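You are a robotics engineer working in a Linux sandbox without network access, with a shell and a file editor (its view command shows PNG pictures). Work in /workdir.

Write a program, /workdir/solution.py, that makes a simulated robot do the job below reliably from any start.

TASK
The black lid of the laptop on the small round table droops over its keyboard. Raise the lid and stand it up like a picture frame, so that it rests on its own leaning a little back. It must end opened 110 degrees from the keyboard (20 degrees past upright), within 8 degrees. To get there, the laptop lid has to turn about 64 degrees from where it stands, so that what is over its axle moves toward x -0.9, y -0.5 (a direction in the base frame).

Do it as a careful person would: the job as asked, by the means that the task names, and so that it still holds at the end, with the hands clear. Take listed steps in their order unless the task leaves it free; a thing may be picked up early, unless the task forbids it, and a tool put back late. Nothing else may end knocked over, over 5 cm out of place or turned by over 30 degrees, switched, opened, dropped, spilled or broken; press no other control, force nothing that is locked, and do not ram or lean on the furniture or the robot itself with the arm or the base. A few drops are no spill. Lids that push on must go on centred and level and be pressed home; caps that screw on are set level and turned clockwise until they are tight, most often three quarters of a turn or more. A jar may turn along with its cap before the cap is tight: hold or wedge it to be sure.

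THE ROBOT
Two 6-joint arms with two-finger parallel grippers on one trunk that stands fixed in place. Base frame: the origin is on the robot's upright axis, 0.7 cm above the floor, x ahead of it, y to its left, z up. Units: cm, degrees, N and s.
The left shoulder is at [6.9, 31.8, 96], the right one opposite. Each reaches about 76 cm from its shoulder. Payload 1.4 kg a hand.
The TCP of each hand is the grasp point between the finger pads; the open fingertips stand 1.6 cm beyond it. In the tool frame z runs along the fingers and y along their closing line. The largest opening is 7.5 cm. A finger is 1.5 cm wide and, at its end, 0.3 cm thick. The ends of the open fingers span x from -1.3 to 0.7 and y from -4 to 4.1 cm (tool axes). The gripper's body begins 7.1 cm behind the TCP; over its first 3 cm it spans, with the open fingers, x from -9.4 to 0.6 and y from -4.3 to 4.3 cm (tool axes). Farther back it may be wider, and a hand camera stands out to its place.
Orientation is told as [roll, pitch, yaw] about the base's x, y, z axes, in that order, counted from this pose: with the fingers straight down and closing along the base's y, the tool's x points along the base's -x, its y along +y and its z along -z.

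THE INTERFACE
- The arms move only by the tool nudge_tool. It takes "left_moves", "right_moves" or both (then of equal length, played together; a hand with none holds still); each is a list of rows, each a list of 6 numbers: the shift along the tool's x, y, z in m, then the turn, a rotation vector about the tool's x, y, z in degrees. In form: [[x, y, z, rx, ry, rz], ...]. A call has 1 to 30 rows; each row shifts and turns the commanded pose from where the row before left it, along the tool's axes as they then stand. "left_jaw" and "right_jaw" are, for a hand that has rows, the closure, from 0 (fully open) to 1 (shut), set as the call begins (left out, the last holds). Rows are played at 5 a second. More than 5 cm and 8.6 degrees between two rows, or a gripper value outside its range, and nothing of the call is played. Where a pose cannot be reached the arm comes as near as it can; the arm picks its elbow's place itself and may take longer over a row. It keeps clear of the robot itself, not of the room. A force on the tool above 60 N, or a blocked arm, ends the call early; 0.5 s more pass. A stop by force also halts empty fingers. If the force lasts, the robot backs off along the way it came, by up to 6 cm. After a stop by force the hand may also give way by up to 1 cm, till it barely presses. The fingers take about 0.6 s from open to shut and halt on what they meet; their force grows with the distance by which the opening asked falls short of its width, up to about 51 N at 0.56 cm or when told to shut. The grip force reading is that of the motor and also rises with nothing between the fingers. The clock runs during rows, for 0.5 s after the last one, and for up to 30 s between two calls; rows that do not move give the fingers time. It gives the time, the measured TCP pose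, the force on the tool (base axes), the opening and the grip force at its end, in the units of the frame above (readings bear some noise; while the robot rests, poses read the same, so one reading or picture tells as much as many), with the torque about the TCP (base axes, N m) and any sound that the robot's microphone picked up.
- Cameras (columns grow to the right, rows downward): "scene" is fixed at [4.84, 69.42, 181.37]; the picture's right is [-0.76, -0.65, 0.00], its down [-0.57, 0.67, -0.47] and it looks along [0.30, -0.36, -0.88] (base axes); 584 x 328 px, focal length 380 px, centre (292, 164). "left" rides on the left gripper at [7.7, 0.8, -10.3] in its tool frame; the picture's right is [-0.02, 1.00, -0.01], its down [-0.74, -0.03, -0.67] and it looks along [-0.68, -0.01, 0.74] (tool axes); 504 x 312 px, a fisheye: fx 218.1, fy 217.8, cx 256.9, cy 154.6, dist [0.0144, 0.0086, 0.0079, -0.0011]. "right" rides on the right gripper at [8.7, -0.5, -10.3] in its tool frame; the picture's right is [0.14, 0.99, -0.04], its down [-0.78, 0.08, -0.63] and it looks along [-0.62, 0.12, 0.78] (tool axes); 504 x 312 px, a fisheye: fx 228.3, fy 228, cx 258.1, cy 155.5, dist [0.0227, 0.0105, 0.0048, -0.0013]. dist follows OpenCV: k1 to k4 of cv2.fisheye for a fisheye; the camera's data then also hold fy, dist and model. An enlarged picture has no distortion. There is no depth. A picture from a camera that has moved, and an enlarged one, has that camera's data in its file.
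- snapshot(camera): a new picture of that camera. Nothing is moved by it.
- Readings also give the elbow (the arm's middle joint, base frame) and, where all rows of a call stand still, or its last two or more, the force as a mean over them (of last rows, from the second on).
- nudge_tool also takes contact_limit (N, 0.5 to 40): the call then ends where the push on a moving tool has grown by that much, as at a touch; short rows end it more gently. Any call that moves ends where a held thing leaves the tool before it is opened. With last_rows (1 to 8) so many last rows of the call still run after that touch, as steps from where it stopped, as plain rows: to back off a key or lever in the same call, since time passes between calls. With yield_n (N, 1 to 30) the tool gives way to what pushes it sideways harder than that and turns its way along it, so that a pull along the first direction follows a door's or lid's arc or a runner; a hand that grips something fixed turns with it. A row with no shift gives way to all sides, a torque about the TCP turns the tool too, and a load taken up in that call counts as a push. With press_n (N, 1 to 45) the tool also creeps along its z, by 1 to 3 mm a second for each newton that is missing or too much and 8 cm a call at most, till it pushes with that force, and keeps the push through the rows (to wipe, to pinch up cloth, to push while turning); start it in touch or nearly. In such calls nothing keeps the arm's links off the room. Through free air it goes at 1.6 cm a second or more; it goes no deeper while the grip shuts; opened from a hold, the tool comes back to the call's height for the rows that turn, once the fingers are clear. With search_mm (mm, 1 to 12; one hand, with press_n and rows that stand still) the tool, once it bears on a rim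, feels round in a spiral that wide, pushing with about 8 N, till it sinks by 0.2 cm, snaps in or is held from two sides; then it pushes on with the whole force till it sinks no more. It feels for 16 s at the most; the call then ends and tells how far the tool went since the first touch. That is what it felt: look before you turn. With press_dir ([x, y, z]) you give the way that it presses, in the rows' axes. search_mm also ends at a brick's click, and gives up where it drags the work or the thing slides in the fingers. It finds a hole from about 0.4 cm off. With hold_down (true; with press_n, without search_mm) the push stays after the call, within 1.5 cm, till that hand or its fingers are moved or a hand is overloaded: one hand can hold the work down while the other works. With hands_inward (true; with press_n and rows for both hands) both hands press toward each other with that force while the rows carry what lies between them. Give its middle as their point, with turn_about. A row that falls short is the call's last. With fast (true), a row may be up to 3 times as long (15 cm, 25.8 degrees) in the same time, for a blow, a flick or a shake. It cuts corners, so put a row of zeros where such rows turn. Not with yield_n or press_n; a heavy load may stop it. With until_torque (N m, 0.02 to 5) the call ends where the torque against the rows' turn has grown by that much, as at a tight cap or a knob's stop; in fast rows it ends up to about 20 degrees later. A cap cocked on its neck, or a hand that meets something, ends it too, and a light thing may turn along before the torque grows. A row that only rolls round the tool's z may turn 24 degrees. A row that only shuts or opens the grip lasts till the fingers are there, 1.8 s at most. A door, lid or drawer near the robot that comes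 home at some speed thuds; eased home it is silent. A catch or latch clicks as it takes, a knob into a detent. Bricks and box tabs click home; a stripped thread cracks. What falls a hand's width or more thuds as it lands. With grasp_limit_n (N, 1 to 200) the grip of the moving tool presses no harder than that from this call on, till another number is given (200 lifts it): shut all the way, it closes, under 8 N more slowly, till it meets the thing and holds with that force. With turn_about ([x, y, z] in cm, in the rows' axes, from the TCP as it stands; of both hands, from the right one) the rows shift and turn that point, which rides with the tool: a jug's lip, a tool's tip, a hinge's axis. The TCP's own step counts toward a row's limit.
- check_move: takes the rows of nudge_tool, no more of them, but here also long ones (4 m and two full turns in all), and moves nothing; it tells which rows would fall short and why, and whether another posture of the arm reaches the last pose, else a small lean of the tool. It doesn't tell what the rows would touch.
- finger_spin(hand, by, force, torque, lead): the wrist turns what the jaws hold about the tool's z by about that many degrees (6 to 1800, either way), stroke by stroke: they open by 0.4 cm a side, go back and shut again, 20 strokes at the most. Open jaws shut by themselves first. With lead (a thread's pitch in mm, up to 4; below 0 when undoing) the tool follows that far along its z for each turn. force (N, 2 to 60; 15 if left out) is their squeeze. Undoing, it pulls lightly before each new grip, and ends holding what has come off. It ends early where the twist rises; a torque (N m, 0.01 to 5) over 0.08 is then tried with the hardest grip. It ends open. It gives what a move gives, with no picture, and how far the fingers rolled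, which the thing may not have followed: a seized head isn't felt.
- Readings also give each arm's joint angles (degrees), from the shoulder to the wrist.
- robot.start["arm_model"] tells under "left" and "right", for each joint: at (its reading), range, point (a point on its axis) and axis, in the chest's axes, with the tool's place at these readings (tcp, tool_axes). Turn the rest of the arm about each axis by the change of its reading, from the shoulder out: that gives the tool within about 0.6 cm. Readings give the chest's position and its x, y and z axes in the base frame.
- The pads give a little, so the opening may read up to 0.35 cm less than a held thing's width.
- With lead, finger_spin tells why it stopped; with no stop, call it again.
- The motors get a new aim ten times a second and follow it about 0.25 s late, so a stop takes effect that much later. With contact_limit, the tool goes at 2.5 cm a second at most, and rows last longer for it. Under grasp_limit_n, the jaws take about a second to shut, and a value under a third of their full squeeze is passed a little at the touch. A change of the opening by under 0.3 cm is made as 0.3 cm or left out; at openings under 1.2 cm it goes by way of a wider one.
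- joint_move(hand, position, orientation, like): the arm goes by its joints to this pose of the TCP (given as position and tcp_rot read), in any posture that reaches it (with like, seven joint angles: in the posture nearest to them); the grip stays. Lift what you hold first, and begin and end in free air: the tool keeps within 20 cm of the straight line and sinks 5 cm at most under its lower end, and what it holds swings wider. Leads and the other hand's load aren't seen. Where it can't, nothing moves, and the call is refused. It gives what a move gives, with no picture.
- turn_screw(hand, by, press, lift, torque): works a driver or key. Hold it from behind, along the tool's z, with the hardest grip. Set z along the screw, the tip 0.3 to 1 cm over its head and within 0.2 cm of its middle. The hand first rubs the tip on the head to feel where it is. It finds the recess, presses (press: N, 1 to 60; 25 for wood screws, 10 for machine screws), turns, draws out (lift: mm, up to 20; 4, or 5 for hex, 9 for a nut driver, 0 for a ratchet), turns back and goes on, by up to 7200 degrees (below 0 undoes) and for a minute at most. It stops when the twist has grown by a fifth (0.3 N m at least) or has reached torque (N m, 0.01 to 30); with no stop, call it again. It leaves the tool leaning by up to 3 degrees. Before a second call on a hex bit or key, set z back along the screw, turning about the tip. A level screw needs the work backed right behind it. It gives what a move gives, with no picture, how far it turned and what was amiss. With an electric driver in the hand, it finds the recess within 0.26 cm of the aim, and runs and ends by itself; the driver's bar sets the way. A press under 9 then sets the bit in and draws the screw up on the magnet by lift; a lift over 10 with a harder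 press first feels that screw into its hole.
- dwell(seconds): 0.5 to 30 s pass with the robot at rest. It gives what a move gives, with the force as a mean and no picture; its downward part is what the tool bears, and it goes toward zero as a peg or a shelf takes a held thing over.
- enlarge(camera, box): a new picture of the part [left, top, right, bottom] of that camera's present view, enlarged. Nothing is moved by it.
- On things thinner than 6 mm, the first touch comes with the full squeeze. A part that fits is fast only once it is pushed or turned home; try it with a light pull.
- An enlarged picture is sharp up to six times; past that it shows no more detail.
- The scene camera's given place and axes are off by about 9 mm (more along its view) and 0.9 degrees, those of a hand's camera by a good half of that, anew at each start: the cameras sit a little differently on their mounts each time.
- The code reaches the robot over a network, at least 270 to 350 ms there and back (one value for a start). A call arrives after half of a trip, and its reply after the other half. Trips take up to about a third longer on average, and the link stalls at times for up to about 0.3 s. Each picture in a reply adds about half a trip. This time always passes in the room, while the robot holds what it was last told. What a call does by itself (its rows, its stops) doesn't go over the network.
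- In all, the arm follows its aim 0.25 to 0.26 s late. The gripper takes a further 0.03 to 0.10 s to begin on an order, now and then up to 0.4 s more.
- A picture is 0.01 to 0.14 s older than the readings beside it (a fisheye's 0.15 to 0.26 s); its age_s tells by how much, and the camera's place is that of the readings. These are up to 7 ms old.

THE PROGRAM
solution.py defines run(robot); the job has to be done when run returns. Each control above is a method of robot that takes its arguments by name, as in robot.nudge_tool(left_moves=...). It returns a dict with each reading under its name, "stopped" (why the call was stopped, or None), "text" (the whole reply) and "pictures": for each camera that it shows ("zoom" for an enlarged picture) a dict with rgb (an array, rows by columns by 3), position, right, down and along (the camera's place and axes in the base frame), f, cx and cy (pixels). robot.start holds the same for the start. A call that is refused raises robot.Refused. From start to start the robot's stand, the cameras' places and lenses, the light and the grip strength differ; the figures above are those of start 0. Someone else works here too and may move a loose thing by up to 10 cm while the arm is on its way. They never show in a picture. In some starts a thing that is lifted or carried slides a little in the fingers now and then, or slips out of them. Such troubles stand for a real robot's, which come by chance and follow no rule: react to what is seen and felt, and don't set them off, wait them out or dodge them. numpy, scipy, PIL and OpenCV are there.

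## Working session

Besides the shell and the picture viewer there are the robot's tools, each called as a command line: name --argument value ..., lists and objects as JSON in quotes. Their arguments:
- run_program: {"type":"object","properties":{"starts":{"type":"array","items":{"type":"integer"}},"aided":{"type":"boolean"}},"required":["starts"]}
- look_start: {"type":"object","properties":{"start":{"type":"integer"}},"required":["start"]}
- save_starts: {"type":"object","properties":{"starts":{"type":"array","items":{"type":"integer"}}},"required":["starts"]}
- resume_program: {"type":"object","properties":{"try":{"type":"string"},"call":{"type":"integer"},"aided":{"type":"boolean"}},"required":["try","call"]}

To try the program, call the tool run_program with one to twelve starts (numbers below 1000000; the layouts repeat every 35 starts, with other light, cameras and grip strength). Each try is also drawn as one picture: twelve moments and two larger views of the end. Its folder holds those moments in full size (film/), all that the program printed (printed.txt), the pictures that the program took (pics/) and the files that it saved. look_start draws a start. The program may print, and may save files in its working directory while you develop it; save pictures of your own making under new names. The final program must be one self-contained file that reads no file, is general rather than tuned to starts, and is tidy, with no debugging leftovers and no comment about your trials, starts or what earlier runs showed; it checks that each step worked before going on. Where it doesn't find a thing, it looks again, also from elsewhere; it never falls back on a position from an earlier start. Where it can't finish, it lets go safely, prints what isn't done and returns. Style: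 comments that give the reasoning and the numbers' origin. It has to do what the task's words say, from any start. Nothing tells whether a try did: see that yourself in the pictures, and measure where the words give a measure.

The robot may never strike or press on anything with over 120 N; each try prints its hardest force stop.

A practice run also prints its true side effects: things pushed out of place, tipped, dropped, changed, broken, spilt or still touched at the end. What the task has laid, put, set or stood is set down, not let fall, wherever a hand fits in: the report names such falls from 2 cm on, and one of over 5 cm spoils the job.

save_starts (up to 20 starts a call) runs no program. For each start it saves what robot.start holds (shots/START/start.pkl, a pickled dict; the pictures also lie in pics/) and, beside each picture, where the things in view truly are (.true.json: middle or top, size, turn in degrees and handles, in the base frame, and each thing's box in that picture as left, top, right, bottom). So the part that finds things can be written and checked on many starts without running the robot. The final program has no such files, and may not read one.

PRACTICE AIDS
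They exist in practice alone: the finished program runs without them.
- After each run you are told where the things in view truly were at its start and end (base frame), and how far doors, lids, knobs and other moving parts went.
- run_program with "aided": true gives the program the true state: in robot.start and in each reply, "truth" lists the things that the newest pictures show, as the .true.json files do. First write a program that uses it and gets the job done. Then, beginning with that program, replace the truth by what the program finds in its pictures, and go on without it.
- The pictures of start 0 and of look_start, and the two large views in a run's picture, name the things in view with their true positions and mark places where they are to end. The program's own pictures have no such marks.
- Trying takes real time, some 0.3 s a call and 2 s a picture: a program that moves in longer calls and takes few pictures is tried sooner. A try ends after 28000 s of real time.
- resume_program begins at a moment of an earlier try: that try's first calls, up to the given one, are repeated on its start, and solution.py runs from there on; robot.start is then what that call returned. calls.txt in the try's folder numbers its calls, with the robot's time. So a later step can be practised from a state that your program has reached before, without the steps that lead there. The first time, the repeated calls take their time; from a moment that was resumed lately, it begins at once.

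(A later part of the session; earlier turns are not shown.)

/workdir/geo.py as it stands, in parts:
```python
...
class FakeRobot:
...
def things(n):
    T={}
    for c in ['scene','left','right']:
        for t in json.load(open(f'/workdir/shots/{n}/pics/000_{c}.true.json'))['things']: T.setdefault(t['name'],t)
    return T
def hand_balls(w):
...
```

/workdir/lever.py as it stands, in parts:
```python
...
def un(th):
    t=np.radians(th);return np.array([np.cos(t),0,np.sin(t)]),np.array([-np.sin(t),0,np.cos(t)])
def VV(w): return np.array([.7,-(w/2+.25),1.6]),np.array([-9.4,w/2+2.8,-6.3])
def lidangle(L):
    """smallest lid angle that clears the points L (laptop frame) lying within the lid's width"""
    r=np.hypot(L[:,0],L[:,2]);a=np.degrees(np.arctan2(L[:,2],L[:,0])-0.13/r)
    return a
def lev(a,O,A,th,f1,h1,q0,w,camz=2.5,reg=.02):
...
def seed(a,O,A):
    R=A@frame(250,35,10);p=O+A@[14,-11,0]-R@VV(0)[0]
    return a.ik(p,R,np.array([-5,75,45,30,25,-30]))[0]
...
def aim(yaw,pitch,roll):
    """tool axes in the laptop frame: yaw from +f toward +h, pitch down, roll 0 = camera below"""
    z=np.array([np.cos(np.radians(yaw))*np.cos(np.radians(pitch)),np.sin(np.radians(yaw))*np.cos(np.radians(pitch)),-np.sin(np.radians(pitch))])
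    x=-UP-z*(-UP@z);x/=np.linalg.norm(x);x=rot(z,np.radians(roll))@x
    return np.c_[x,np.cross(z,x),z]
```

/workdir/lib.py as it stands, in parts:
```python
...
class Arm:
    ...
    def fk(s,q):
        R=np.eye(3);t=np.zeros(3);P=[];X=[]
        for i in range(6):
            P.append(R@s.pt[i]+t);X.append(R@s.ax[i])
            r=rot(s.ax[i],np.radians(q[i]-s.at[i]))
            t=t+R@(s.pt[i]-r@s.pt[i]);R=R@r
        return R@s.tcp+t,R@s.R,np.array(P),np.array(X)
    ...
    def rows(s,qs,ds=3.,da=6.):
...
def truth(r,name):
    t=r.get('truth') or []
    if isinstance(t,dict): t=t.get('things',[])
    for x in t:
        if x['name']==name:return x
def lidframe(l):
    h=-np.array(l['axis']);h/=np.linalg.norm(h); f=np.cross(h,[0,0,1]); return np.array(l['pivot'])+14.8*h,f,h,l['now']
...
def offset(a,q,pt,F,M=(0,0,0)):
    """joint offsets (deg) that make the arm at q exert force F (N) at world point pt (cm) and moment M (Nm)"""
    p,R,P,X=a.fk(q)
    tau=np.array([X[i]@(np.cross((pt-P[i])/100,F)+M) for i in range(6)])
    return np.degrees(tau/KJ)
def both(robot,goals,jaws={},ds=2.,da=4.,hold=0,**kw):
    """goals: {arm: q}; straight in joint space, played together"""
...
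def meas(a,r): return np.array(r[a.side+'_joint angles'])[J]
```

run_program --starts '[8,3]' --aided true

```text
start 8: the program ran to its end; ended at 30 s after 18 calls; force stops 0; side effects: laptop is still touched; laptop lid is still touched; picture: runs/013_start8/film.png
truly, at the start (base frame, cm): laptop lid middle [62.9, -11.0, 85.1], turned to 50.5 degrees (shut 0.0, open 130.0); laptop cable plug middle [60.7, -26.5, 75.5], turned 164.0 degrees; adapter lead middle [60.8, -32.6, 75.0]; small screwdriver middle [39.6, -6.1, 75.4], turned 140.0 degrees; parts carton middle [62.7, 21.1, 79.6], turned 75.0 degrees; parts box lid middle [60.1, 11.9, 79.4], turned 77.0 degrees; small parts box middle [60.1, 11.9, 77.1], turned 77.0 degrees; small screwdriver middle [34.8, 1.3, 75.4], turned -67.0 degrees; laptop middle [67.5, -12.3, 75.5], turned 164.0 degrees; water bottle middle [75.0, 11.0, 88.3], turned 54.0 degrees; usb cable middle [77.4, -24.0, 74.4]; bottle cap middle [75.0, 11.0, 103.1], turned 54.0 degrees
truly, at the end (base frame, cm): laptop lid middle [60.5, -10.4, 86.6], turned to 65.8 degrees (shut 0.0, open 130.0); laptop cable plug middle [59.9, -26.6, 75.6], turned 160.0 degrees; adapter lead middle [60.1, -32.7, 75.0]; laptop middle [67.5, -12.9, 75.6], turned 160.0 degrees; usb adapter middle [64.5, -36.1, 71.6], turned 13.0 degrees; usb cable middle [77.3, -24.7, 74.3]; small screwdriver middle [39.6, -6.1, 75.4], turned 140.0 degrees; small screwdriver middle [34.8, 1.3, 75.4], turned -67.0 degrees; small parts box middle [60.1, 11.9, 77.1], turned 77.0 degrees; parts box lid middle [60.1, 11.9, 79.4], turned 77.0 degrees; usb plug middle [84.3, -9.1, 75.1], turned 111.0 degrees; water bottle middle [75.0, 11.0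, 88.3], turned 54.0 degrees; parts carton middle [62.7, 21.1, 79.6], turned 75.0 degrees; bottle cap middle [75.0, 11.0, 103.1], turned 54.0 degrees
truly, parts that move: laptop lid turns from 0 (shut) to 130 (open) degrees: 50.5 at the start, 50.4 to 65.8 on the way, 65.8 at the end
press w 0.0 tip [ 13.5 -11.4  -0.2] est 47.3 true 50.4 [0. 0.] yaw -0.0 dq [-0. -1.  2. -1.  1. -0.] F [-2. -1. 20.] L [-0.5 -5.  -2.3] [-9.  3.  7.]
52 w 0.78 tip [ 14.6 -10.5  -0.1] est 52.9 true 50.5 [0. 0.] yaw -0.0 dq [ 0. -0.  1. -2. -1. -2.] F [ 4.  0. 16.] L [ 0.6 -3.7 -2.2] [-9.  1.  3.]
57 w 2.48 tip [ 16.2 -11.2  -0.2] est 54.2 true 50.6 [0. 0.] yaw -0.0 dq [-0.  1. -1. -4.  2.  0.] F [ 8.  1. 14.] L [ 0.6 -3.7 -2.2] [-12.   3.   4.]
62 w 4.29 tip [ 15.2 -11.8  -0.5] est 58.8 true 54.0 [0.2 0.2] yaw -3.1 dq [-1.  0.  1. -3.  1.  3.] F [16. -0. 16.] L [ 0.6 -3.7 -2.2] [-14.   3.   5.]
67 w 5.92 tip [ 15.1 -12.6  -0.5] est 61.1 true 57.5 [0.1 0.2] yaw -3.1 dq [-1. -0.  1. -2.  2.  7.] F [19.  2. 18.] L [ 0.6 -3.7 -2.2] [-12.   2.   5.]
71 w 7.33 tip [ 15.5 -13.   -0.6] est 63.9 true 60.5 [0.1 0.2] yaw -3.1 dq [-1.  0.  0. -2.  2.  5.] F [22.  0. 17.] L [ 0.6 -3.7 -2.2] [-13.   3.   6.]
76 w 7.29 tip [ 14.  -12.8  -0.5] est 70.4 true 65.8 [0.1 0.2] yaw -3.1 dq [-1.  0. -1.  1.  1.  9.] F [22. -0. 21.] L [ 0.6 -3.7 -2.2] [-12.   3.   6.]

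start 3: the program ran to its end; ended at 28 s after 18 calls; force stops 0; side effects: laptop is still touched; laptop lid is still touched; picture: runs/013_start3/film.png
truly, at the start (base frame, cm): laptop lid middle [58.7, -4.1, 85.5], turned to 60.4 degrees (shut 0.0, open 130.0); parts carton middle [57.6, 28.2, 78.8], turned 101.0 degrees; parts box lid middle [56.1, 18.8, 78.7], turned 89.0 degrees; adapter lead middle [58.3, -26.2, 74.3]; small parts box middle [56.1, 18.8, 76.4], turned 89.0 degrees; laptop cable plug middle [58.2, -20.1, 74.8], turned 164.0 degrees; usb adapter middle [62.6, -29.4, 71.1], turned 6.0 degrees; small screwdriver middle [34.7, -2.1, 74.8], turned 104.0 degrees; small screwdriver middle [27.8, 4.3, 74.8], turned -59.0 degrees; water bottle middle [71.2, 16.3, 87.6], turned 93.0 degrees; usb cable middle [69.6, -17.1, 74.9]; bottle cap middle [71.2, 16.3, 102.5], turned 93.0 degrees; laptop middle [64.9, -5.9, 74.8], turned 164.0 degrees
truly, at the end (base frame, cm): laptop lid middle [57.4, -4.1, 86.0], turned to 66.7 degrees (shut 0.0, open 130.0); laptop cable plug middle [56.7, -20.3, 74.8], turned 160.0 degrees; usb cable middle [69.1, -18.6, 74.6]; adapter lead middle [56.4, -26.4, 74.2]; laptop middle [64.4, -6.7, 74.8], turned 160.0 degrees; small screwdriver middle [34.7, -2.1, 74.8], turned 104.0 degrees; usb plug middle [80.9, -6.7, 74.4], turned 72.0 degrees; small parts box middle [56.1, 18.8, 76.4], turned 89.0 degrees; parts box lid middle [56.1, 18.8, 78.7], turned 89.0 degrees; small screwdriver middle [27.8, 4.3, 74.8], turned -59.0 degrees; water bottle middle [71.2, 16.3, 87.6], turned 93.0 degrees; parts carton middle [57.6, 28.2, 78.8], turned 101.0 degrees; bottle cap middle [71.2, 16.3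, 102.5], turned 93.0 degrees
truly, parts that move: laptop lid turns from 0 (shut) to 130 (open) degrees: 60.4 at the start, 60.4 to 66.7 on the way, 66.7 at the end
press w 0.0 tip [ 14.3 -11.4  -0.3] est 55.2 true 60.4 [0. 0.] yaw -0.0 dq [ 0. -0.  1.  0.  1.  0.] F [ 0.  0. 20.] L [-0.7 -5.1 -2.6] [-6.  1.  4.]
62 w 1.29 tip [12.9 -9.7 -0.1] est 64.9 true 60.4 [-0.1 -0. ] yaw -0.0 dq [ 1.  0. -1.  2. -3.  2.] F [14.  3. 17.] L [ 0.6 -4.2 -1.8] [-7.  0.  2.]
65 w 3.04 tip [ 13.4 -10.1   0.1] est 67.2 true 60.5 [-0.3 -0. ] yaw -1.6 dq [ 1. -0.  0.  1. -2.  2.] F [16.  3. 18.] L [ 0.2 -4.1 -2.4] [-6.  0.  2.]
68 w 4.58 tip [ 14.1 -10.7   0.2] est 67.9 true 60.9 [-0.3 -0. ] yaw -1.6 dq [ 0. -0. -0.  0. -0.  4.] F [19.  3. 19.] L [ 0.2 -4.2 -2.4] [-7.  1.  2.]
71 w 6.44 tip [ 13.2 -11.4  -0.4] est 71.3 true 65.5 [-0.3 -0. ] yaw -2.9 dq [-0. -0. -0.  2. -2.  3.] F [13. -1. 21.] L [ 0.2 -4.2 -2.4] [-8. -0.  3.]
73 w 7.31 tip [ 13.4 -11.8  -0.6] est 72.5 true 66.2 [-0.4 -0. ] yaw -2.9 dq [-1.  0. -0.  3. -1.  3.] F [17.  0. 20.] L [ 0.2 -4.2 -2.4] [-8. -0.  2.]
76 w 7.28 tip [ 13.1 -12.   -0.6] est 73.5 true 66.7 [-0.2  0. ] yaw -4.2 dq [-1.  0. -1.  4. -2.  7.] F [23.  1. 21.] L [ 0.1 -4.2 -2.4] [-9.  1.  3.]
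```

```bash
cd /workdir && cat >> lever.py <<'E'
def hook(b,O,A,th,hk,q0,w=7.5,d=3.,gap=0.,sg=1,Qmax=168,reg=.01):
    """far pad (tool y = sg*w/2), d behind the tip, on the lid's top edge"""
    u,n=un(th);E=22.3*u+0.13*n
    def f(q,info=False):
        p,R,P,X=b.fk(q);Rl=A.T@R
        c=(p+R@[-1,sg*(w/2-gap),1.6-d]-O)@A
        m=-sg*Rl[:,1];Q=90+np.degrees(np.arctan2(m@n,-m@u))
        if info: return Q,f"c{c.round(1)} Q{Q:.0f} z{Rl[:,2]} m{m} q{q.round(0)}"
        return np.r_[10*(c-E)[[0,2]],.7*(c[1]-hk),30*m[1],.05*(Q-Qmax),2*Rl[1,2],reg*(q-q0)]
    lo=b.rng[:,0]+8;hi=b.rng[:,1]-8;lo[2]=24;hi[3]-=10
    r=least_squares(f,np.clip(q0,lo+.1,hi-.1),bounds=(lo,hi));return (r.x,*f(r.x,True))
E
cat > t.py <<'E'
from lever import *
for s in [31,8,26,7]:
    rb=FakeRobot(s);T=things(s);O,f,h,th0=lidframe(T['laptop lid']);A=np.c_[f,h,UP];b=Arm(rb,'left')
    for sg,r6,hk in ((1,90,2),(-1,-90,6)):
        q=np.array([25,60,40,50,90,r6]);print(s,sg)
        for th in ((46,) if s==7 else ())+(65,72,80,95,110):
            q,Q,i=hook(b,O,A,th,hk,q,sg=sg);print('  ',th,i)
E
python t.py
```

```text
31 1
   65 c[ 9.3  2.1 20.3] Q202 z[ 0.72 -0.13  0.68] m[-0.68 -0.    0.73] q[ 30.  99.  24. -76.  92.  81.]
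   72 c[ 6.8  1.9 21.2] Q201 z[ 0.54 -0.52  0.67] m[-0.78 -0.    0.62] q[ 25.  98.  24. -80.  64.  83.]
   80 c[ 3.7  1.8 22. ] Q202 z[ 0.31 -0.83  0.47] m[-0.85 -0.01  0.53] q[ 21.  93.  24. -80.  36.  84.]
   95 c[-2.   1.3 22.2] Q232 z[ 0.04 -0.99  0.15] m[-0.67  0.08  0.73] q[ 20.  87.  24. -80.  10. 106.]
   110 c[-7.7 -4.2 20.9] Q270 z[-0.02 -0.99  0.11] m[-0.34  0.11  0.93] q[ 27.  69.  60. -79.  10. 109.]
31 -1
   65 c[ 9.3  6.7 20.3] Q-87 z[ 0.81 -0.41 -0.43] m[0.47 0.01 0.88] q[ 28.  70.  24.  22.  75. -84.]
   72 c[ 6.8  6.5 21.2] Q-73 z[ 0.74 -0.44 -0.51] m[0.57 0.01 0.82] q[ 27.  67.  24.  32.  72. -83.]
   80 c[ 3.7  6.4 22. ] Q-58 z[ 0.66 -0.48 -0.58] m[0.67 0.01 0.74] q[ 27.  64.  24.  41.  69. -82.]
   95 c[-2.1  6.2 22.2] Q-28 z[ 0.45 -0.59 -0.67] m[0.83 0.02 0.55] q[ 26.  61.  24.  57.  59. -81.]
   110 c[-7.7  6.3 20.9] Q171 z[ 0.08 -0.98 -0.17] m[-0.87  0.01 -0.49] q[15. 56. 70. 38. 10. 76.]
8 1
   65 c[ 9.3  2.1 20.3] Q202 z[ 0.73 -0.17  0.67] m[-0.68 -0.    0.74] q[ 32.  98.  24. -74.  92.  79.]
   72 c[ 6.8  1.9 21.2] Q200 z[ 0.54 -0.46  0.7 ] m[-0.79 -0.    0.61] q[ 28.  98.  24. -80.  70.  80.]
   80 c[ 3.7  1.8 22. ] Q198 z[ 0.28 -0.82  0.5 ] m[-0.88 -0.01  0.48] q[ 24.  93.  24. -80.  39.  79.]
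   95 c[-2.1  1.4 22.2] Q183 z[ 0.01 -0.99  0.11] m[-1.   -0.02 -0.03] q[ 23.  64.  69. -80.  10.  35.]
   110 c[-7.7  1.  20.9] Q179 z[ 0.01 -1.    0.07] m[-0.93 -0.03 -0.36] q[ 25.  51.  97. -80.  10.   1.]
8 -1
   65 c[ 9.3  6.9 20.3] Q-88 z[ 0.79 -0.46 -0.4 ] m[0.45 0.01 0.89] q[ 29.  70.  24.  21.  74. -83.]
   72 c[ 6.8  6.7 21.2] Q-74 z[ 0.72 -0.5  -0.47] m[0.55 0.01 0.83] q[ 28.  66.  24.  30.  70. -82.]
   80 c[ 3.7  6.5 22. ] Q-59 z[ 0.63 -0.55 -0.54] m[0.66 0.02 0.75] q[ 28.  63.  24.  39.  65. -80.]
   95 c[-2.1  6.1 22.2] Q-28 z[ 0.37 -0.75 -0.54] m[0.84 0.03 0.54] q[ 25.  62.  24.  53.  46. -78.]
   110 c[-7.7  6.  20.9] Q173 z[ 0.45 -0.11 -0.89] m[-0.89  0.   -0.45] q[ 33.  30.  82.  40.  91. 105.]
26 1
   65 c[ 9.3  2.3 20.3] Q-58 z[ 0.52 -0.38 -0.77] m[0.83 0.02 0.55] q[16. 63. 24. 56. 72. 99.]
   72 c[ 6.8  2.1 21.2] Q-45 z[ 0.4  -0.53 -0.75] m[0.89 0.03 0.45] q[14. 63. 24. 62. 61. 99.]
   80 c[ 3.7  3.  22. ] Q-8 z[ 0.04 -0.99 -0.17] m[ 1.    0.05 -0.03] q[  8.  76.  24.  62.  10. 110.]
   95 c[-2.1  1.8 22.2] Q30 z[-0.05 -0.98 -0.17] m[ 0.91  0.02 -0.42] q[ 10.  61.  54.  70.  10. 110.]
   110 c[-7.8  1.7 20.9] Q59 z[-0.1  -0.98 -0.16] m[ 0.78  0.02 -0.63] q[ 10.  52.  77.  70.  10. 110.]
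26 -1
   65 c[ 9.3  6.2 20.3] Q-57 z[ 0.44 -0.59 -0.68] m[0.85 0.02 0.53] q[ 15.  62.  24.  58.  58. -81.]
   72 c[ 6.8  6.  21.2] Q-44 z[ 0.33 -0.69 -0.64] m[0.9  0.02 0.44] q[ 13.  61.  24.  64.  49. -81.]
   80 c[ 3.7  6.  22. ] Q159 z[ 0.19 -0.2  -0.96] m[-0.98  0.   -0.19] q[16. 42. 56. 70. 80. 99.]
   95 c[-2.1  6.  22.2] Q171 z[ 0.24  0.   -0.97] m[-0.97  0.   -0.24] q[ 22.  25.  80.  61.  94. 104.]
   110 c[-7.7  6.  20.9] Q172 z[ 0.47  0.03 -0.88] m[-0.88  0.   -0.47] q[ 27.   5. 115.  34. 100. 107.]
7 1
   46 c[15.4  2.1 16.1] Q-67 z[ 0.38 -0.3  -0.88] m[0.92 0.02 0.39] q[-24.  66.  24.  66.  74.  95.]
   65 c[ 9.3 -0.3 20.3] Q-3 z[ 0.03 -0.98 -0.17] m[ 0.92  0.09 -0.38] q[-30.  68.  44.  70.  10. 110.]
   72 c[ 6.8 -0.4 21.2] Q10 z[ 0.01 -0.99 -0.17] m[ 0.88  0.09 -0.47] q[-30.  61.  58.  70.  10. 110.]
   80 c[ 3.7 -0.5 22. ] Q24 z[-0.01 -0.99 -0.17] m[ 0.83  0.09 -0.55] q[-30.  53.  70.  70.  10. 110.]
   95 c[-2.1 -0.6 22.2] Q49 z[-0.03 -0.99 -0.16] m[ 0.72  0.09 -0.69] q[-30.  43.  91.  70.  10. 110.]
   110 c[-7.8 -0.4 20.9] Q75 z[-0.05 -0.99 -0.14] m[ 0.57  0.09 -0.82] q[-31.  37. 108.  70.  10. 110.]
7 -1
   46 c[15.4  6.1 16.1] Q-67 z[ 0.36 -0.42 -0.83] m[0.92 0.01 0.39] q[-23.  64.  24.  67.  67. -85.]
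   65 c[ 9.3  5.7 20.3] Q-41 z[ 0.24 -0.52 -0.82] m[0.96 0.02 0.27] q[-24.  49.  43.  70.  60. -85.]
   72 c[ 6.8  5.6 21.2] Q-32 z[ 0.21 -0.54 -0.82] m[0.97 0.02 0.23] q[-25.  43.  51.  70.  58. -85.]
   80 c[ 3.7  5.5 22. ] Q-21 z[ 0.17 -0.55 -0.82] m[0.98 0.02 0.19] q[-25.  37.  59.  70.  57. -85.]
   95 c[-2.1  5.4 22.2] Q-0 z[ 0.09 -0.55 -0.83] m[1.   0.02 0.09] q[-24.  27.  74.  70.  57. -84.]
   110 c[-7.8  5.3 20.9] Q21 z[-0.01 -0.54 -0.84] m[ 1.    0.01 -0.02] q[-23.  20.  88.  70.  58. -83.]
```

```bash
cd /workdir && sed -i 's/((1,90,2),(-1,-90,6))/((-1,90,2),(1,-90,6))/; s/(65,72,80,95,110)/(65,72,80,95,110)/' t.py && sed -i 's/,2\*Rl\[1,2\],reg/,3*Rl[1,2],reg/' lever.py && python t.py
```

```text
31 -1
   65 c[ 9.3  2.2 20.3] Q109 z[ 0.72 -0.1  -0.69] m[-0.69 -0.   -0.72] q[30. 71. 24. 38. 93. 99.]
   72 c[ 6.8  2.2 21.2] Q123 z[ 0.63 -0.11 -0.77] m[-0.77 -0.   -0.63] q[ 31.  68.  24.  49.  92. 100.]
   80 c[ 3.7  2.1 22. ] Q138 z[ 0.53 -0.09 -0.84] m[-0.85 -0.   -0.53] q[ 31.  64.  24.  59.  92. 102.]
   95 c[-2.1  2.  22.2] Q164 z[ 0.36 -0.02 -0.93] m[-0.93 -0.   -0.36] q[ 34.  56.  34.  70.  95. 105.]
   110 c[-7.7  2.  20.9] Q173 z[ 0.45  0.02 -0.89] m[-0.89  0.   -0.45] q[ 37.  33.  78.  44. 100. 108.]
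31 1
   65 c[ 9.3  6.2 20.3] Q110 z[ 0.69 -0.24 -0.69] m[-0.71 -0.   -0.71] q[ 31.  70.  24.  39.  86. -80.]
   72 c[ 6.8  6.2 21.2] Q123 z[ 0.62 -0.2  -0.76] m[-0.78 -0.   -0.63] q[ 32.  67.  24.  49.  88. -79.]
   80 c[ 3.7  6.1 22. ] Q137 z[ 0.54 -0.14 -0.83] m[-0.84  0.   -0.54] q[ 34.  64.  24.  58.  91. -76.]
   95 c[-2.1  6.  22.2] Q162 z[ 0.38 -0.03 -0.92] m[-0.92  0.   -0.38] q[ 37.  57.  31.  70.  96. -72.]
   110 c[-7.7  6.  20.9] Q173 z[ 0.45  0.03 -0.89] m[-0.89 -0.   -0.45] q[ 41.  36.  74.  46. 102. -69.]
8 -1
   65 c[ 9.3  2.3 20.3] Q107 z[ 0.74 -0.14 -0.66] m[-0.67 -0.   -0.75] q[ 32.  71.  24.  36.  94. 101.]
   72 c[ 6.8  2.2 21.2] Q121 z[ 0.65 -0.14 -0.74] m[-0.75 -0.   -0.66] q[ 33.  68.  24.  47.  93. 102.]
   80 c[ 3.7  2.1 22. ] Q136 z[ 0.56 -0.13 -0.82] m[-0.83 -0.   -0.56] q[ 34.  64.  24.  57.  93. 104.]
   95 c[-2.1  2.  22.2] Q162 z[ 0.39 -0.04 -0.92] m[-0.92 -0.   -0.39] q[ 36.  57.  31.  70.  96. 109.]
   110 c[-7.7  2.1 20.9] Q172 z[ 0.47 -0.05 -0.88] m[-0.88  0.   -0.47] q[ 39.  33.  77.  43.  98. 110.]
8 1
   65 c[ 9.3  6.3 20.3] Q109 z[ 0.69 -0.28 -0.66] m[-0.69 -0.   -0.72] q[ 33.  70.  24.  38.  86. -79.]
   72 c[ 6.8  6.2 21.2] Q121 z[ 0.63 -0.24 -0.74] m[-0.76 -0.   -0.65] q[ 34.  67.  24.  47.  88. -77.]
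   80 c[ 3.7  6.1 22. ] Q135 z[ 0.56 -0.18 -0.81] m[-0.82  0.   -0.57] q[ 36.  64.  24.  56.  91. -74.]
   95 c[-2.1  6.  22.2] Q160 z[ 0.42 -0.05 -0.91] m[-0.91  0.   -0.42] q[ 39.  59.  27.  70.  97. -69.]
   110 c[-7.7  6.  20.9] Q173 z[ 0.45  0.03 -0.89] m[-0.89 -0.   -0.45] q[ 44.  39.  67.  51. 104. -65.]
26 -1
   65 c[ 9.3  2.1 20.3] Q137 z[ 0.31 -0.13 -0.94] m[-0.95 -0.   -0.31] q[ 21.  57.  34.  70.  87. 103.]
   72 c[ 6.8  2.  21.2] Q146 z[ 0.27 -0.1  -0.96] m[-0.96 -0.   -0.27] q[ 22.  50.  43.  70.  88. 104.]
   80 c[ 3.7  2.  22. ] Q156 z[ 0.24 -0.06 -0.97] m[-0.97 -0.   -0.24] q[ 24.  43.  53.  70.  90. 106.]
   95 c[-2.1  2.  22.2] Q171 z[ 0.25  0.01 -0.97] m[-0.97  0.   -0.25] q[ 27.  28.  76.  63.  95. 109.]
   110 c[-7.7  2.1 20.9] Q171 z[ 0.48 -0.07 -0.87] m[-0.88  0.   -0.48] q[ 30.   7. 114.  31.  97. 110.]
26 1
   65 c[ 9.3  6.1 20.3] Q136 z[ 0.33 -0.13 -0.94] m[-0.94  0.   -0.33] q[ 24.  57.  32.  70.  88. -74.]
   72 c[ 6.8  6.  21.2] Q145 z[ 0.3  -0.1  -0.95] m[-0.95  0.   -0.3 ] q[ 25.  50.  41.  70.  90. -73.]
   80 c[ 3.7  6.  22. ] Q155 z[ 0.26 -0.06 -0.96] m[-0.96  0.   -0.26] q[ 27.  44.  51.  70.  92. -71.]
   95 c[-2.1  6.  22.2] Q170 z[ 0.25  0.01 -0.97] m[-0.97 -0.   -0.25] q[ 31.  31.  72.  64.  96. -67.]
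   110 c[-7.7  6.  20.9] Q172 z[ 0.47  0.02 -0.88] m[-0.88 -0.   -0.47] q[ 37.  11. 107.  37. 105. -63.]
7 -1
   46 c[15.4  2.  16.1] Q126 z[ 0.17 -0.11 -0.98] m[-0.99 -0.   -0.17] q[-20.  53.  46.  70.  85.  98.]
   65 c[ 9.3  2.  20.3] Q147 z[ 0.14 -0.08 -0.99] m[-0.99 -0.   -0.14] q[-19.  37.  65.  70.  87.  99.]
   72 c[ 6.8  2.  21.2] Q155 z[ 0.13 -0.05 -0.99] m[-0.99 -0.   -0.13] q[-18.  31.  71.  70.  88. 100.]
   80 c[ 3.7  2.  22. ] Q163 z[ 0.11 -0.02 -0.99] m[-0.99 -0.   -0.11] q[-16.  25.  79.  70.  90. 102.]
   95 c[-2.1  2.  22.2] Q171 z[ 0.25  0.01 -0.97] m[-0.97  0.   -0.25] q[-12.   6. 104.  56.  94. 105.]
   110 c[-7.7  2.  20.9] Q171 z[ 0.49  0.01 -0.87] m[-0.87  0.   -0.49] q[ -6. -14. 133.  34. 101. 109.]
7 1
   46 c[15.4  6.  16.1] Q125 z[ 0.19 -0.09 -0.98] m[-0.98  0.   -0.19] q[-17.  53.  45.  70.  87. -79.]
   65 c[ 9.3  6.  20.3] Q146 z[ 0.16 -0.06 -0.99] m[-0.99  0.   -0.16] q[-15.  37.  63.  70.  89. -77.]
   72 c[ 6.8  6.  21.2] Q154 z[ 0.14 -0.04 -0.99] m[-0.99  0.   -0.14] q[-14.  32.  70.  70.  90. -76.]
   80 c[ 3.7  6.  22. ] Q163 z[ 0.13 -0.02 -0.99] m[-0.99  0.   -0.13] q[-12.  26.  77.  70.  91. -74.]
   95 c[-2.1  6.  22.2] Q171 z[ 0.25  0.01 -0.97] m[-0.97 -0.   -0.25] q[ -8.   8. 102.  56.  95. -70.]
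   110 c[-7.7  6.  20.9] Q171 z[ 0.49  0.01 -0.87] m[-0.87 -0.   -0.49] q[ -0. -11. 130.  35. 104. -65.]
```

```bash
cd /workdir && cat > solution.py <<'E'
import sys; sys.path.insert(0,'/workdir')
from lever import *
def run(robot):
    a=Arm(robot,'right');b=Arm(robot,'left')
    l=truth(robot.start,'laptop lid')
    O,f,h,th0=lidframe(l);A=np.c_[f,h,UP]
    q,i,c=lev(a,O,A,th0-5,14.5,-11,seed(a,O,A),0)
    p,R=a.fk(q)[:2]
    qs=[a.ik(p+A@d,R,q)[0] for d in ([-2,-14,3],[0,-7,1.3],[0,0,1.])]
    Rb=A@aim(-20,35,90);tb=np.array([0,0,1.6]);sb=np.array([35,60,90,-30,97,-85.])
    pb=lambda d:b.ik(O+A@d-Rb@tb,Rb,sb)[0]
    qm=a.q.copy();qm[3]=0;qm[0]=-15
    qn=b.q.copy();qn[2]+=15;qn[1]-=25;qn[3]=10;qn[0]=20
    both(robot,{a:qm,b:qn},{a:1.,b:1.},3,6)
    both(robot,{a:qs[0],b:pb([-5,-8,9])},{},3,6)
    both(robot,{a:qs[1],b:pb([-2,-8,2])})
    both(robot,{a:qs[2],b:pb([-1.5,-8,-1])})
    qb=pb([0,-8,-1.3]);tipb=O+A@[0,-8,-1.3]
    def look():
        for c in ['right','scene','left']:
            l=truth(robot.snapshot(camera=c),'laptop lid')
            if l:return lidframe(l)
    def show(tag,r,pr=True):
        qr=meas(a,r);pp,RR=a.fk(qr)[:2];vb,vl=VV(r['right_width']);pl,Rl=b.fk(meas(b,r))[:2]
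        L=(hand_balls(r['right_width'])[:-6,:3]@RR.T+pp-O)@A;est=lidangle(L).max()
        if pr:
            O1,f1,h1,th=look()
            print(tag,'tip',((pp+RR@vb-O)@A).round(1),'est %.1f true %.1f'%(est,th),((O1-O)@A).round(1)[:2],'yaw %.1f'%np.degrees(f1@h),'F',(np.array(r['right_contact_force'])@A).round(0),'L',((pl+Rl@tb-O)@A).round(1),(np.array(r['left_contact_force'])@A).round(0),r['left_width'])
        return est
    vb,vl=VV(0)
    qc=q+offset(a,q,p+R@vb,A@[0,0,-20]);r=both(robot,{a:qc,b:qb+offset(b,qb,tipb,A@[3,0,-4])},{},1.5,4,1)
    tau=150
    for k,th in enumerate(list(np.linspace(th0+3,76,6))+[76,76]):
        w=min(7.5,7.5*(th-th0)/(min(th0+20,72)-th0))
        q,i,c=lev(a,O,A,th,14.5,-11,q,w);p,R=a.fk(q)[:2];vb,vl=VV(w);u,n=un(th)
        r2=((p+R@vl-O)@A)@u;Fl=tau/r2*(n-.2*u)
        qc=q+offset(a,q,p+R@vl,A@Fl)+offset(a,q,p+R@vb,A@[3,0,-22])
        r=both(robot,{a:qc,b:qb+offset(b,qb,tipb,A@[-.8*(Fl[0]+3),0,-4])},{a:1-w/7.5},1,3,2);est=show('%.0f tau %.0f'%(th,tau),r,k in(3,7))
        tau=np.clip(tau+8*(th+3-est),60,340)
    q1=meas(a,r);p,R=a.fk(q1)[:2]
    q1=a.ik(p+A@[0,0,-((p+R@vb-O)@A)[2]],R,q1)[0];tipa=p+R@vb
    r=both(robot,{a:q1+offset(a,q1,tipa,A@[1,0,-15]),b:pb([-2,-8,0])},{},1.5,4)
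    both(robot,{b:pb([-7,-6,12])},{b:0.},3,6)
    O2,f2,h2,th1=look();A2=np.c_[f2,h2,UP]
    qh,Q,i=hook(b,O2,A2,th1,1,np.array([30,65,30,50,88,-78.]),d=3.,gap=1.5);print(i)
    p,R=b.fk(qh)[:2]
    qpre=b.ik(p-R[:,2]*6,R,qh)[0]
    both(robot,{b:b.ik(p-R[:,2]*6-f2*10+3*UP,R,qh)[0]},{},3,6);both(robot,{b:qpre});r=both(robot,{b:qh},{},1.5,4,1);show('in',r)
    qc=q1+offset(a,q1,tipa,A@[4,0,-27])
    both(robot,{a:qc},{},1.5,4)
    for th in np.linspace(th1,110,7):
        u,n=un(th);Q=hook(b,O2,A2,th,1,qh)[1];g=np.radians(180-Q);w=min(7.5,3.5*np.tan(g)+.7/np.cos(g))
        qh,Q,i=hook(b,O2,A2,th,1,qh,d=3.5,w=w);E=O2+A2@(22.3*u+[0,1,0])
        F=.5*tau/22.3*n-8*u;M=-h2*.5*tau/100
        r=both(robot,{a:qc,b:qh+offset(b,qh,E,A2@F,M)},{b:1.},1,3,3,grasp_limit_n=25 if th<90 else 40);show('%.0f Q%.0f w%.1f'%(th,Q,w),r)
E
```

```text
(no output)
```

run_program --starts '[8,3]' --aided true

```text
start 8: the program ran to its end; ended at 28 s after 12 calls; force stops 0; side effects: laptop is still touched; laptop lid is still touched; picture: runs/014_start8/film.png
truly, at the start (base frame, cm): laptop lid middle [62.9, -11.0, 85.1], turned to 50.5 degrees (shut 0.0, open 130.0); laptop cable plug middle [60.7, -26.5, 75.5], turned 164.0 degrees; adapter lead middle [60.8, -32.6, 75.0]; small screwdriver middle [39.6, -6.1, 75.4], turned 140.0 degrees; parts carton middle [62.7, 21.1, 79.6], turned 75.0 degrees; parts box lid middle [60.1, 11.9, 79.4], turned 77.0 degrees; small parts box middle [60.1, 11.9, 77.1], turned 77.0 degrees; small screwdriver middle [34.8, 1.3, 75.4], turned -67.0 degrees; laptop middle [67.5, -12.3, 75.5], turned 164.0 degrees; water bottle middle [75.0, 11.0, 88.3], turned 54.0 degrees; usb cable middle [77.4, -24.0, 74.4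]; bottle cap middle [75.0, 11.0, 103.1], turned 54.0 degrees
truly, at the end (base frame, cm): laptop lid middle [58.3, -9.6, 87.1], turned to 74.8 degrees (shut 0.0, open 130.0); laptop cable plug middle [59.7, -26.3, 75.5], turned 162.0 degrees; laptop middle [66.9, -12.4, 75.5], turned 162.0 degrees; adapter lead middle [60.1, -32.4, 75.1]; usb cable middle [77.2, -24.5, 74.3]; small screwdriver middle [39.6, -6.1, 75.4], turned 140.0 degrees; small screwdriver middle [34.8, 1.3, 75.4], turned -67.0 degrees; usb plug middle [84.4, -9.1, 75.1], turned 110.0 degrees; small parts box middle [60.1, 11.9, 77.1], turned 77.0 degrees; parts box lid middle [60.1, 11.9, 79.4], turned 77.0 degrees; water bottle middle [75.0, 11.0, 88.3], turned 54.0 degrees; parts carton middle [62.7, 21.1, 79.6], turned 75.0 degrees; bottle cap middle [75.0, 11.0, 103.1], turned 54.0 degrees
truly, parts that move: laptop lid turns from 0 (shut) to 130 (open) degrees: 50.5 at the start, 50.4 to 74.8 on the way, 74.8 at the end
67 tau 271 tip [ 14.7 -12.1  -0.5] est 62.9 true 57.8 [-0.5  0.1] yaw -1.8 F [15.  1. 17.] L [ 0.2 -6.4 -2.1] [-14.   2.   4.] 0.0
STOPPED stopped in row 6 (right hand): the arm was blocked (hand on something outside); the commanded pose is now the measured one

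start 3: the program ran to its end; ended at 27 s after 12 calls; force stops 0; side effects: laptop is still touched; laptop lid is still touched; picture: runs/014_start3/film.png
truly, at the start (base frame, cm): laptop lid middle [58.7, -4.1, 85.5], turned to 60.4 degrees (shut 0.0, open 130.0); parts carton middle [57.6, 28.2, 78.8], turned 101.0 degrees; parts box lid middle [56.1, 18.8, 78.7], turned 89.0 degrees; adapter lead middle [58.3, -26.2, 74.3]; small parts box middle [56.1, 18.8, 76.4], turned 89.0 degrees; laptop cable plug middle [58.2, -20.1, 74.8], turned 164.0 degrees; usb adapter middle [62.6, -29.4, 71.1], turned 6.0 degrees; small screwdriver middle [34.7, -2.1, 74.8], turned 104.0 degrees; small screwdriver middle [27.8, 4.3, 74.8], turned -59.0 degrees; water bottle middle [71.2, 16.3, 87.6], turned 93.0 degrees; usb cable middle [69.6, -17.1, 74.9]; bottle cap middle [71.2, 16.3, 102.5], turned 93.0 degrees; laptop middle [64.9, -5.9, 74.8], turned 164.0 degrees
truly, at the end (base frame, cm): laptop lid middle [57.3, -3.9, 85.9], turned to 64.5 degrees (shut 0.0, open 130.0); laptop cable plug middle [56.9, -20.0, 74.8], turned 163.0 degrees; usb cable middle [69.4, -18.1, 74.7]; adapter lead middle [56.9, -26.2, 74.3]; laptop middle [64.1, -6.0, 74.8], turned 163.0 degrees; small screwdriver middle [34.7, -2.1, 74.8], turned 104.0 degrees; usb plug middle [81.0, -6.6, 74.4], turned 68.0 degrees; small screwdriver middle [27.8, 4.3, 74.8], turned -59.0 degrees; small parts box middle [56.1, 18.8, 76.4], turned 89.0 degrees; parts box lid middle [56.1, 18.8, 78.7], turned 89.0 degrees; water bottle middle [71.2, 16.3, 87.6], turned 93.0 degrees; parts carton middle [57.6, 28.2, 78.8], turned 101.0 degrees; bottle cap middle [71.2, 16.3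, 102.5], turned 93.0 degrees
truly, parts that move: laptop lid turns from 0 (shut) to 130 (open) degrees: 60.4 at the start, 60.4 to 64.5 on the way, 64.5 at the end
71 tau 203 tip [ 14.1 -11.8  -0.2] est 69.6 true 63.1 [-0.7 -0.1] yaw -1.1 F [15. -1. 19.] L [ 0.1 -6.8 -1.9] [-7.  0.  2.] 0.0
STOPPED stopped in row 6 (right hand): the arm was blocked (hand on something outside); the commanded pose is now the measured one
```

```bash
cd /workdir && cp solution.py exp1.py && cat > solution.py <<'E'
import sys; sys.path.insert(0,'/workdir')
from lever import *
import re
def run(robot):
    a=Arm(robot,'right')
    l=truth(robot.start,'laptop lid')
    O,f,h,th0=lidframe(l);A=np.c_[f,h,UP];tb=np.array([0,0,1.6])
    q=a.q.copy();q[2]+=15;q[1]-=25;both(robot,{a:q},{a:1.},3,6)
    for yaw,pitch,roll,step in [(20,45,0,1),(20,45,0,3),(70,45,0,1),(20,70,0,1)]:
        R=A@aim(yaw,pitch,roll);tip=O+A@[-7,-9,-1.3]
        qu=a.ik(tip+8*UP-R@tb,R,q)[0];qd=a.ik(tip-R@tb,R,qu)[0]
        both(robot,{a:qu},{},3,6);both(robot,{a:qd})
        Ps=np.arange(step,58,step);qs=[qd+offset(a,qd,tip,[0,0,-P]) for P in Ps];rows=a.rows(qs,5,8.5)
        for i in range(0,len(rows),30):
            r=robot.nudge_tool(right_moves=rows[i:i+30])
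            if r['stopped']:break
        if r['stopped']:
            k=i+int(re.search(r'row (\d+)',r['stopped']).group(1))-1;qm=meas(a,r)
            p,Rc=a.fk(qs[k])[:2];pm,Rm=a.fk(qm)[:2]
            print(r['stopped'][:70],'P',Ps[k],'q',qd.round(0),'dq',(qs[k]-qm).round(1),'dp %.1f dR %.1f'%(np.linalg.norm(p-pm),np.linalg.norm(rv(Rc.T@Rm))),'cmd',p.round(0),r['right_contact_force'])
            a.q=qm;a.cp,a.cR=pm,Rm
        else: print('no stop',(qs[-1]-meas(a,r)).round(1))
        both(robot,{a:qu},{},3,6)
E
```

```text
(no output)
```

run_program --starts '[8]' --aided true

```text
start 8: the program ran to its end; ended at 69 s after 20 calls; force stops 0; side effects: none; picture: runs/015_start8/film.png
truly, at the start (base frame, cm): laptop lid middle [62.9, -11.0, 85.1], turned to 50.5 degrees (shut 0.0, open 130.0); laptop cable plug middle [60.7, -26.5, 75.5], turned 164.0 degrees; adapter lead middle [60.8, -32.6, 75.0]; small screwdriver middle [39.6, -6.1, 75.4], turned 140.0 degrees; parts carton middle [62.7, 21.1, 79.6], turned 75.0 degrees; parts box lid middle [60.1, 11.9, 79.4], turned 77.0 degrees; small parts box middle [60.1, 11.9, 77.1], turned 77.0 degrees; small screwdriver middle [34.8, 1.3, 75.4], turned -67.0 degrees; laptop middle [67.5, -12.3, 75.5], turned 164.0 degrees; water bottle middle [75.0, 11.0, 88.3], turned 54.0 degrees; usb cable middle [77.4, -24.0, 74.4]; bottle cap middle [75.0, 11.0, 103.1], turned 54.0 degrees
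truly, at the end (base frame, cm): laptop lid middle [62.9, -11.0, 85.1], turned to 50.5 degrees (shut 0.0, open 130.0); small screwdriver middle [39.6, -6.1, 75.4], turned 140.0 degrees; parts carton middle [62.7, 21.1, 79.6], turned 75.0 degrees; laptop cable plug middle [60.7, -26.5, 75.5], turned 164.0 degrees; parts box lid middle [60.1, 11.9, 79.4], turned 77.0 degrees; laptop middle [67.5, -12.3, 75.5], turned 164.0 degrees; small parts box middle [60.1, 11.9, 77.1], turned 77.0 degrees; small screwdriver middle [34.8, 1.3, 75.4], turned -67.0 degrees; adapter lead middle [60.8, -32.6, 75.0]; bottle cap middle [75.0, 11.0, 103.1], turned 54.0 degrees; water bottle middle [75.0, 11.0, 88.3], turned 54.0 degrees; usb cable middle [77.4, -24.0, 74.4]; usb plug middle [84.3, -9.1, 75.1], turned 112.0 degrees
truly, parts that move: laptop lid turns from 0 (shut) to 130 (open) degrees: 50.5 at the start, 50.5 to 50.5 on the way, 50.5 at the end
stopped in row 6 (right hand): the arm was blocked (hand on something  P 36 q [ 23.  33. 130. -27. 104.  14.] dq [-0.  10.9  6.8 31.2 -5.3 -0.2] dp 25.0 dR 49.1 cmd [ 25. -23.  67.] [-4.1, -1.9, 7.0]
no stop [-0.3 17.9 10.5 40.4 -7.7  0.5]
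no stop [-3.2 19.9  8.4 30.5  9.7 -2. ]
no stop [-1.5 20.6  3.  16.2 -1.8  0.2]
```

```bash
cd /workdir && cat > solution.py <<'E'
import sys; sys.path.insert(0,'/workdir')
from lever import *
import re
def run(robot):
    a=Arm(robot,'right')
    l=truth(robot.start,'laptop lid')
    O,f,h,th0=lidframe(l);A=np.c_[f,h,UP];tb=np.array([0,0,1.6])
    q=a.q.copy();q[2]+=15;q[1]-=25;both(robot,{a:q},{a:1.},3,6)
    R=A@aim(20,40,90);tip=O+A@[-7,-9,-1.3]
    qu=a.ik(tip+8*UP-R@tb,R,q)[0];qd=a.ik(tip-R@tb,R,qu)[0]
    for P in (12,18,24,32):
        both(robot,{a:qu},{},3,6);both(robot,{a:qd})
        qc=qd+offset(a,qd,tip,[0,0,-P]);r=both(robot,{a:qc},{},4,8);qm=meas(a,r)
        p,Rc=a.fk(qc)[:2];pm,Rm=a.fk(qm)[:2]
        print('P',P,'dq',(qc-qm).round(1),'dp %.1f dR %.1f'%(np.linalg.norm(p-pm),np.linalg.norm(rv(Rc.T@Rm))))
        r=robot.nudge_tool(left_moves=[[0,0,-.001,0,0,0]]*15);print(' left only',r['stopped'])
        for n in (4,5,6,20):
            r=robot.nudge_tool(right_moves=[[0.]*6]*n);print('  still',n,r['stopped'] and r['stopped'][:60])
            if r['stopped']:break
        for n in (4,5,6,20) if not r['stopped'] else ():
            r=robot.nudge_tool(right_moves=[[0,0,0,0,0,.05]]*n);print('  slow',n,r['stopped'] and r['stopped'][:60])
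            if r['stopped']:break
        if r['stopped']: a.q=meas(a,r);a.cp,a.cR=a.fk(a.q)[:2]
E
```

```text
(no output)
```

run_program --starts '[8]' --aided true

```text
start 8: the program ran to its end; ended at 102 s after 40 calls; force stops 0; side effects: none; picture: runs/016_start8/film.png
truly, at the start (base frame, cm): laptop lid middle [62.9, -11.0, 85.1], turned to 50.5 degrees (shut 0.0, open 130.0); laptop cable plug middle [60.7, -26.5, 75.5], turned 164.0 degrees; adapter lead middle [60.8, -32.6, 75.0]; small screwdriver middle [39.6, -6.1, 75.4], turned 140.0 degrees; parts carton middle [62.7, 21.1, 79.6], turned 75.0 degrees; parts box lid middle [60.1, 11.9, 79.4], turned 77.0 degrees; small parts box middle [60.1, 11.9, 77.1], turned 77.0 degrees; small screwdriver middle [34.8, 1.3, 75.4], turned -67.0 degrees; laptop middle [67.5, -12.3, 75.5], turned 164.0 degrees; water bottle middle [75.0, 11.0, 88.3], turned 54.0 degrees; usb cable middle [77.4, -24.0, 74.4]; bottle cap middle [75.0, 11.0, 103.1], turned 54.0 degrees
truly, at the end (base frame, cm): laptop lid middle [62.9, -11.0, 85.1], turned to 50.5 degrees (shut 0.0, open 130.0); small screwdriver middle [39.6, -6.1, 75.4], turned 140.0 degrees; laptop cable plug middle [60.7, -26.5, 75.5], turned 164.0 degrees; adapter lead middle [60.8, -32.6, 75.0]; laptop middle [67.5, -12.3, 75.5], turned 164.0 degrees; small screwdriver middle [34.8, 1.3, 75.4], turned -67.0 degrees; parts carton middle [62.7, 21.1, 79.6], turned 75.0 degrees; parts box lid middle [60.1, 11.9, 79.4], turned 77.0 degrees; small parts box middle [60.1, 11.9, 77.1], turned 77.0 degrees; usb cable middle [77.4, -24.0, 74.4]; usb plug middle [84.3, -9.1, 75.1], turned 112.0 degrees; water bottle middle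 [75.0, 11.0, 88.3], turned 54.0 degrees; bottle cap middle [75.0, 11.0, 103.1], turned 54.0 degrees
truly, parts that move: laptop lid turns from 0 (shut) to 130 (open) degrees: 50.5 at the start, 50.5 to 50.5 on the way, 50.5 at the end
P 12 dq [ 0.   4.2  1.4 13.2  0.4 -2. ] dp 10.0 dR 19.3
 left only None
  still 4 None
  still 5 None
  still 6 None
  still 20 None
  slow 4 None
  slow 5 None
  slow 6 None
  slow 20 None
P 18 dq [-0.5  4.9  2.3 20.3 -0.4 -6. ] dp 14.4 dR 29.2
 left only None
  still 4 None
  still 5 None
  still 6 None
  still 20 None
  slow 4 None
  slow 5 None
  slow 6 None
  slow 20 None
P 24 dq [ 0.3  6.7  3.1 26.7  0.4 -7.2] dp 18.9 dR 38.6
 left only None
  still 4 None
  still 5 None
  still 6 None
  still 20 None
  slow 4 None
  slow 5 None
  slow 6 None
  slow 20 None
STOPPED stopped in row 7 (right hand): the arm was blocked (hand on something outside); the commanded pose is now the measured one
```

```bash
cd /workdir && cat >> lib.py <<'E'
def lim(a,q,o,qm=None,mx=21.):
    p=a.fk(q if qm is None else qm)[0]
    while np.linalg.norm(a.fk(q+o)[0]-p)>mx:o=o*.97
    return q+o
E
python - <<'E'
s=open('/workdir/exp1.py').read()
s=s.replace("qc=q+offset(a,q,p+R@vl,A@Fl)+offset(a,q,p+R@vb,A@[3,0,-22])","qc=lim(a,q,offset(a,q,p+R@vl,A@Fl)+offset(a,q,p+R@vb,A@[2,0,-11-tau/45]),meas(a,r),23)")
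s=s.replace("A@[0,0,-20]","A@[0,0,-15]").replace("qc=q1+offset(a,q1,tipa,A@[4,0,-27])","qc=lim(a,q1,offset(a,q1,tipa,A@[4,0,-27]))")
open('/workdir/solution.py','w').write(s)
E
```

```text
(no output)
```

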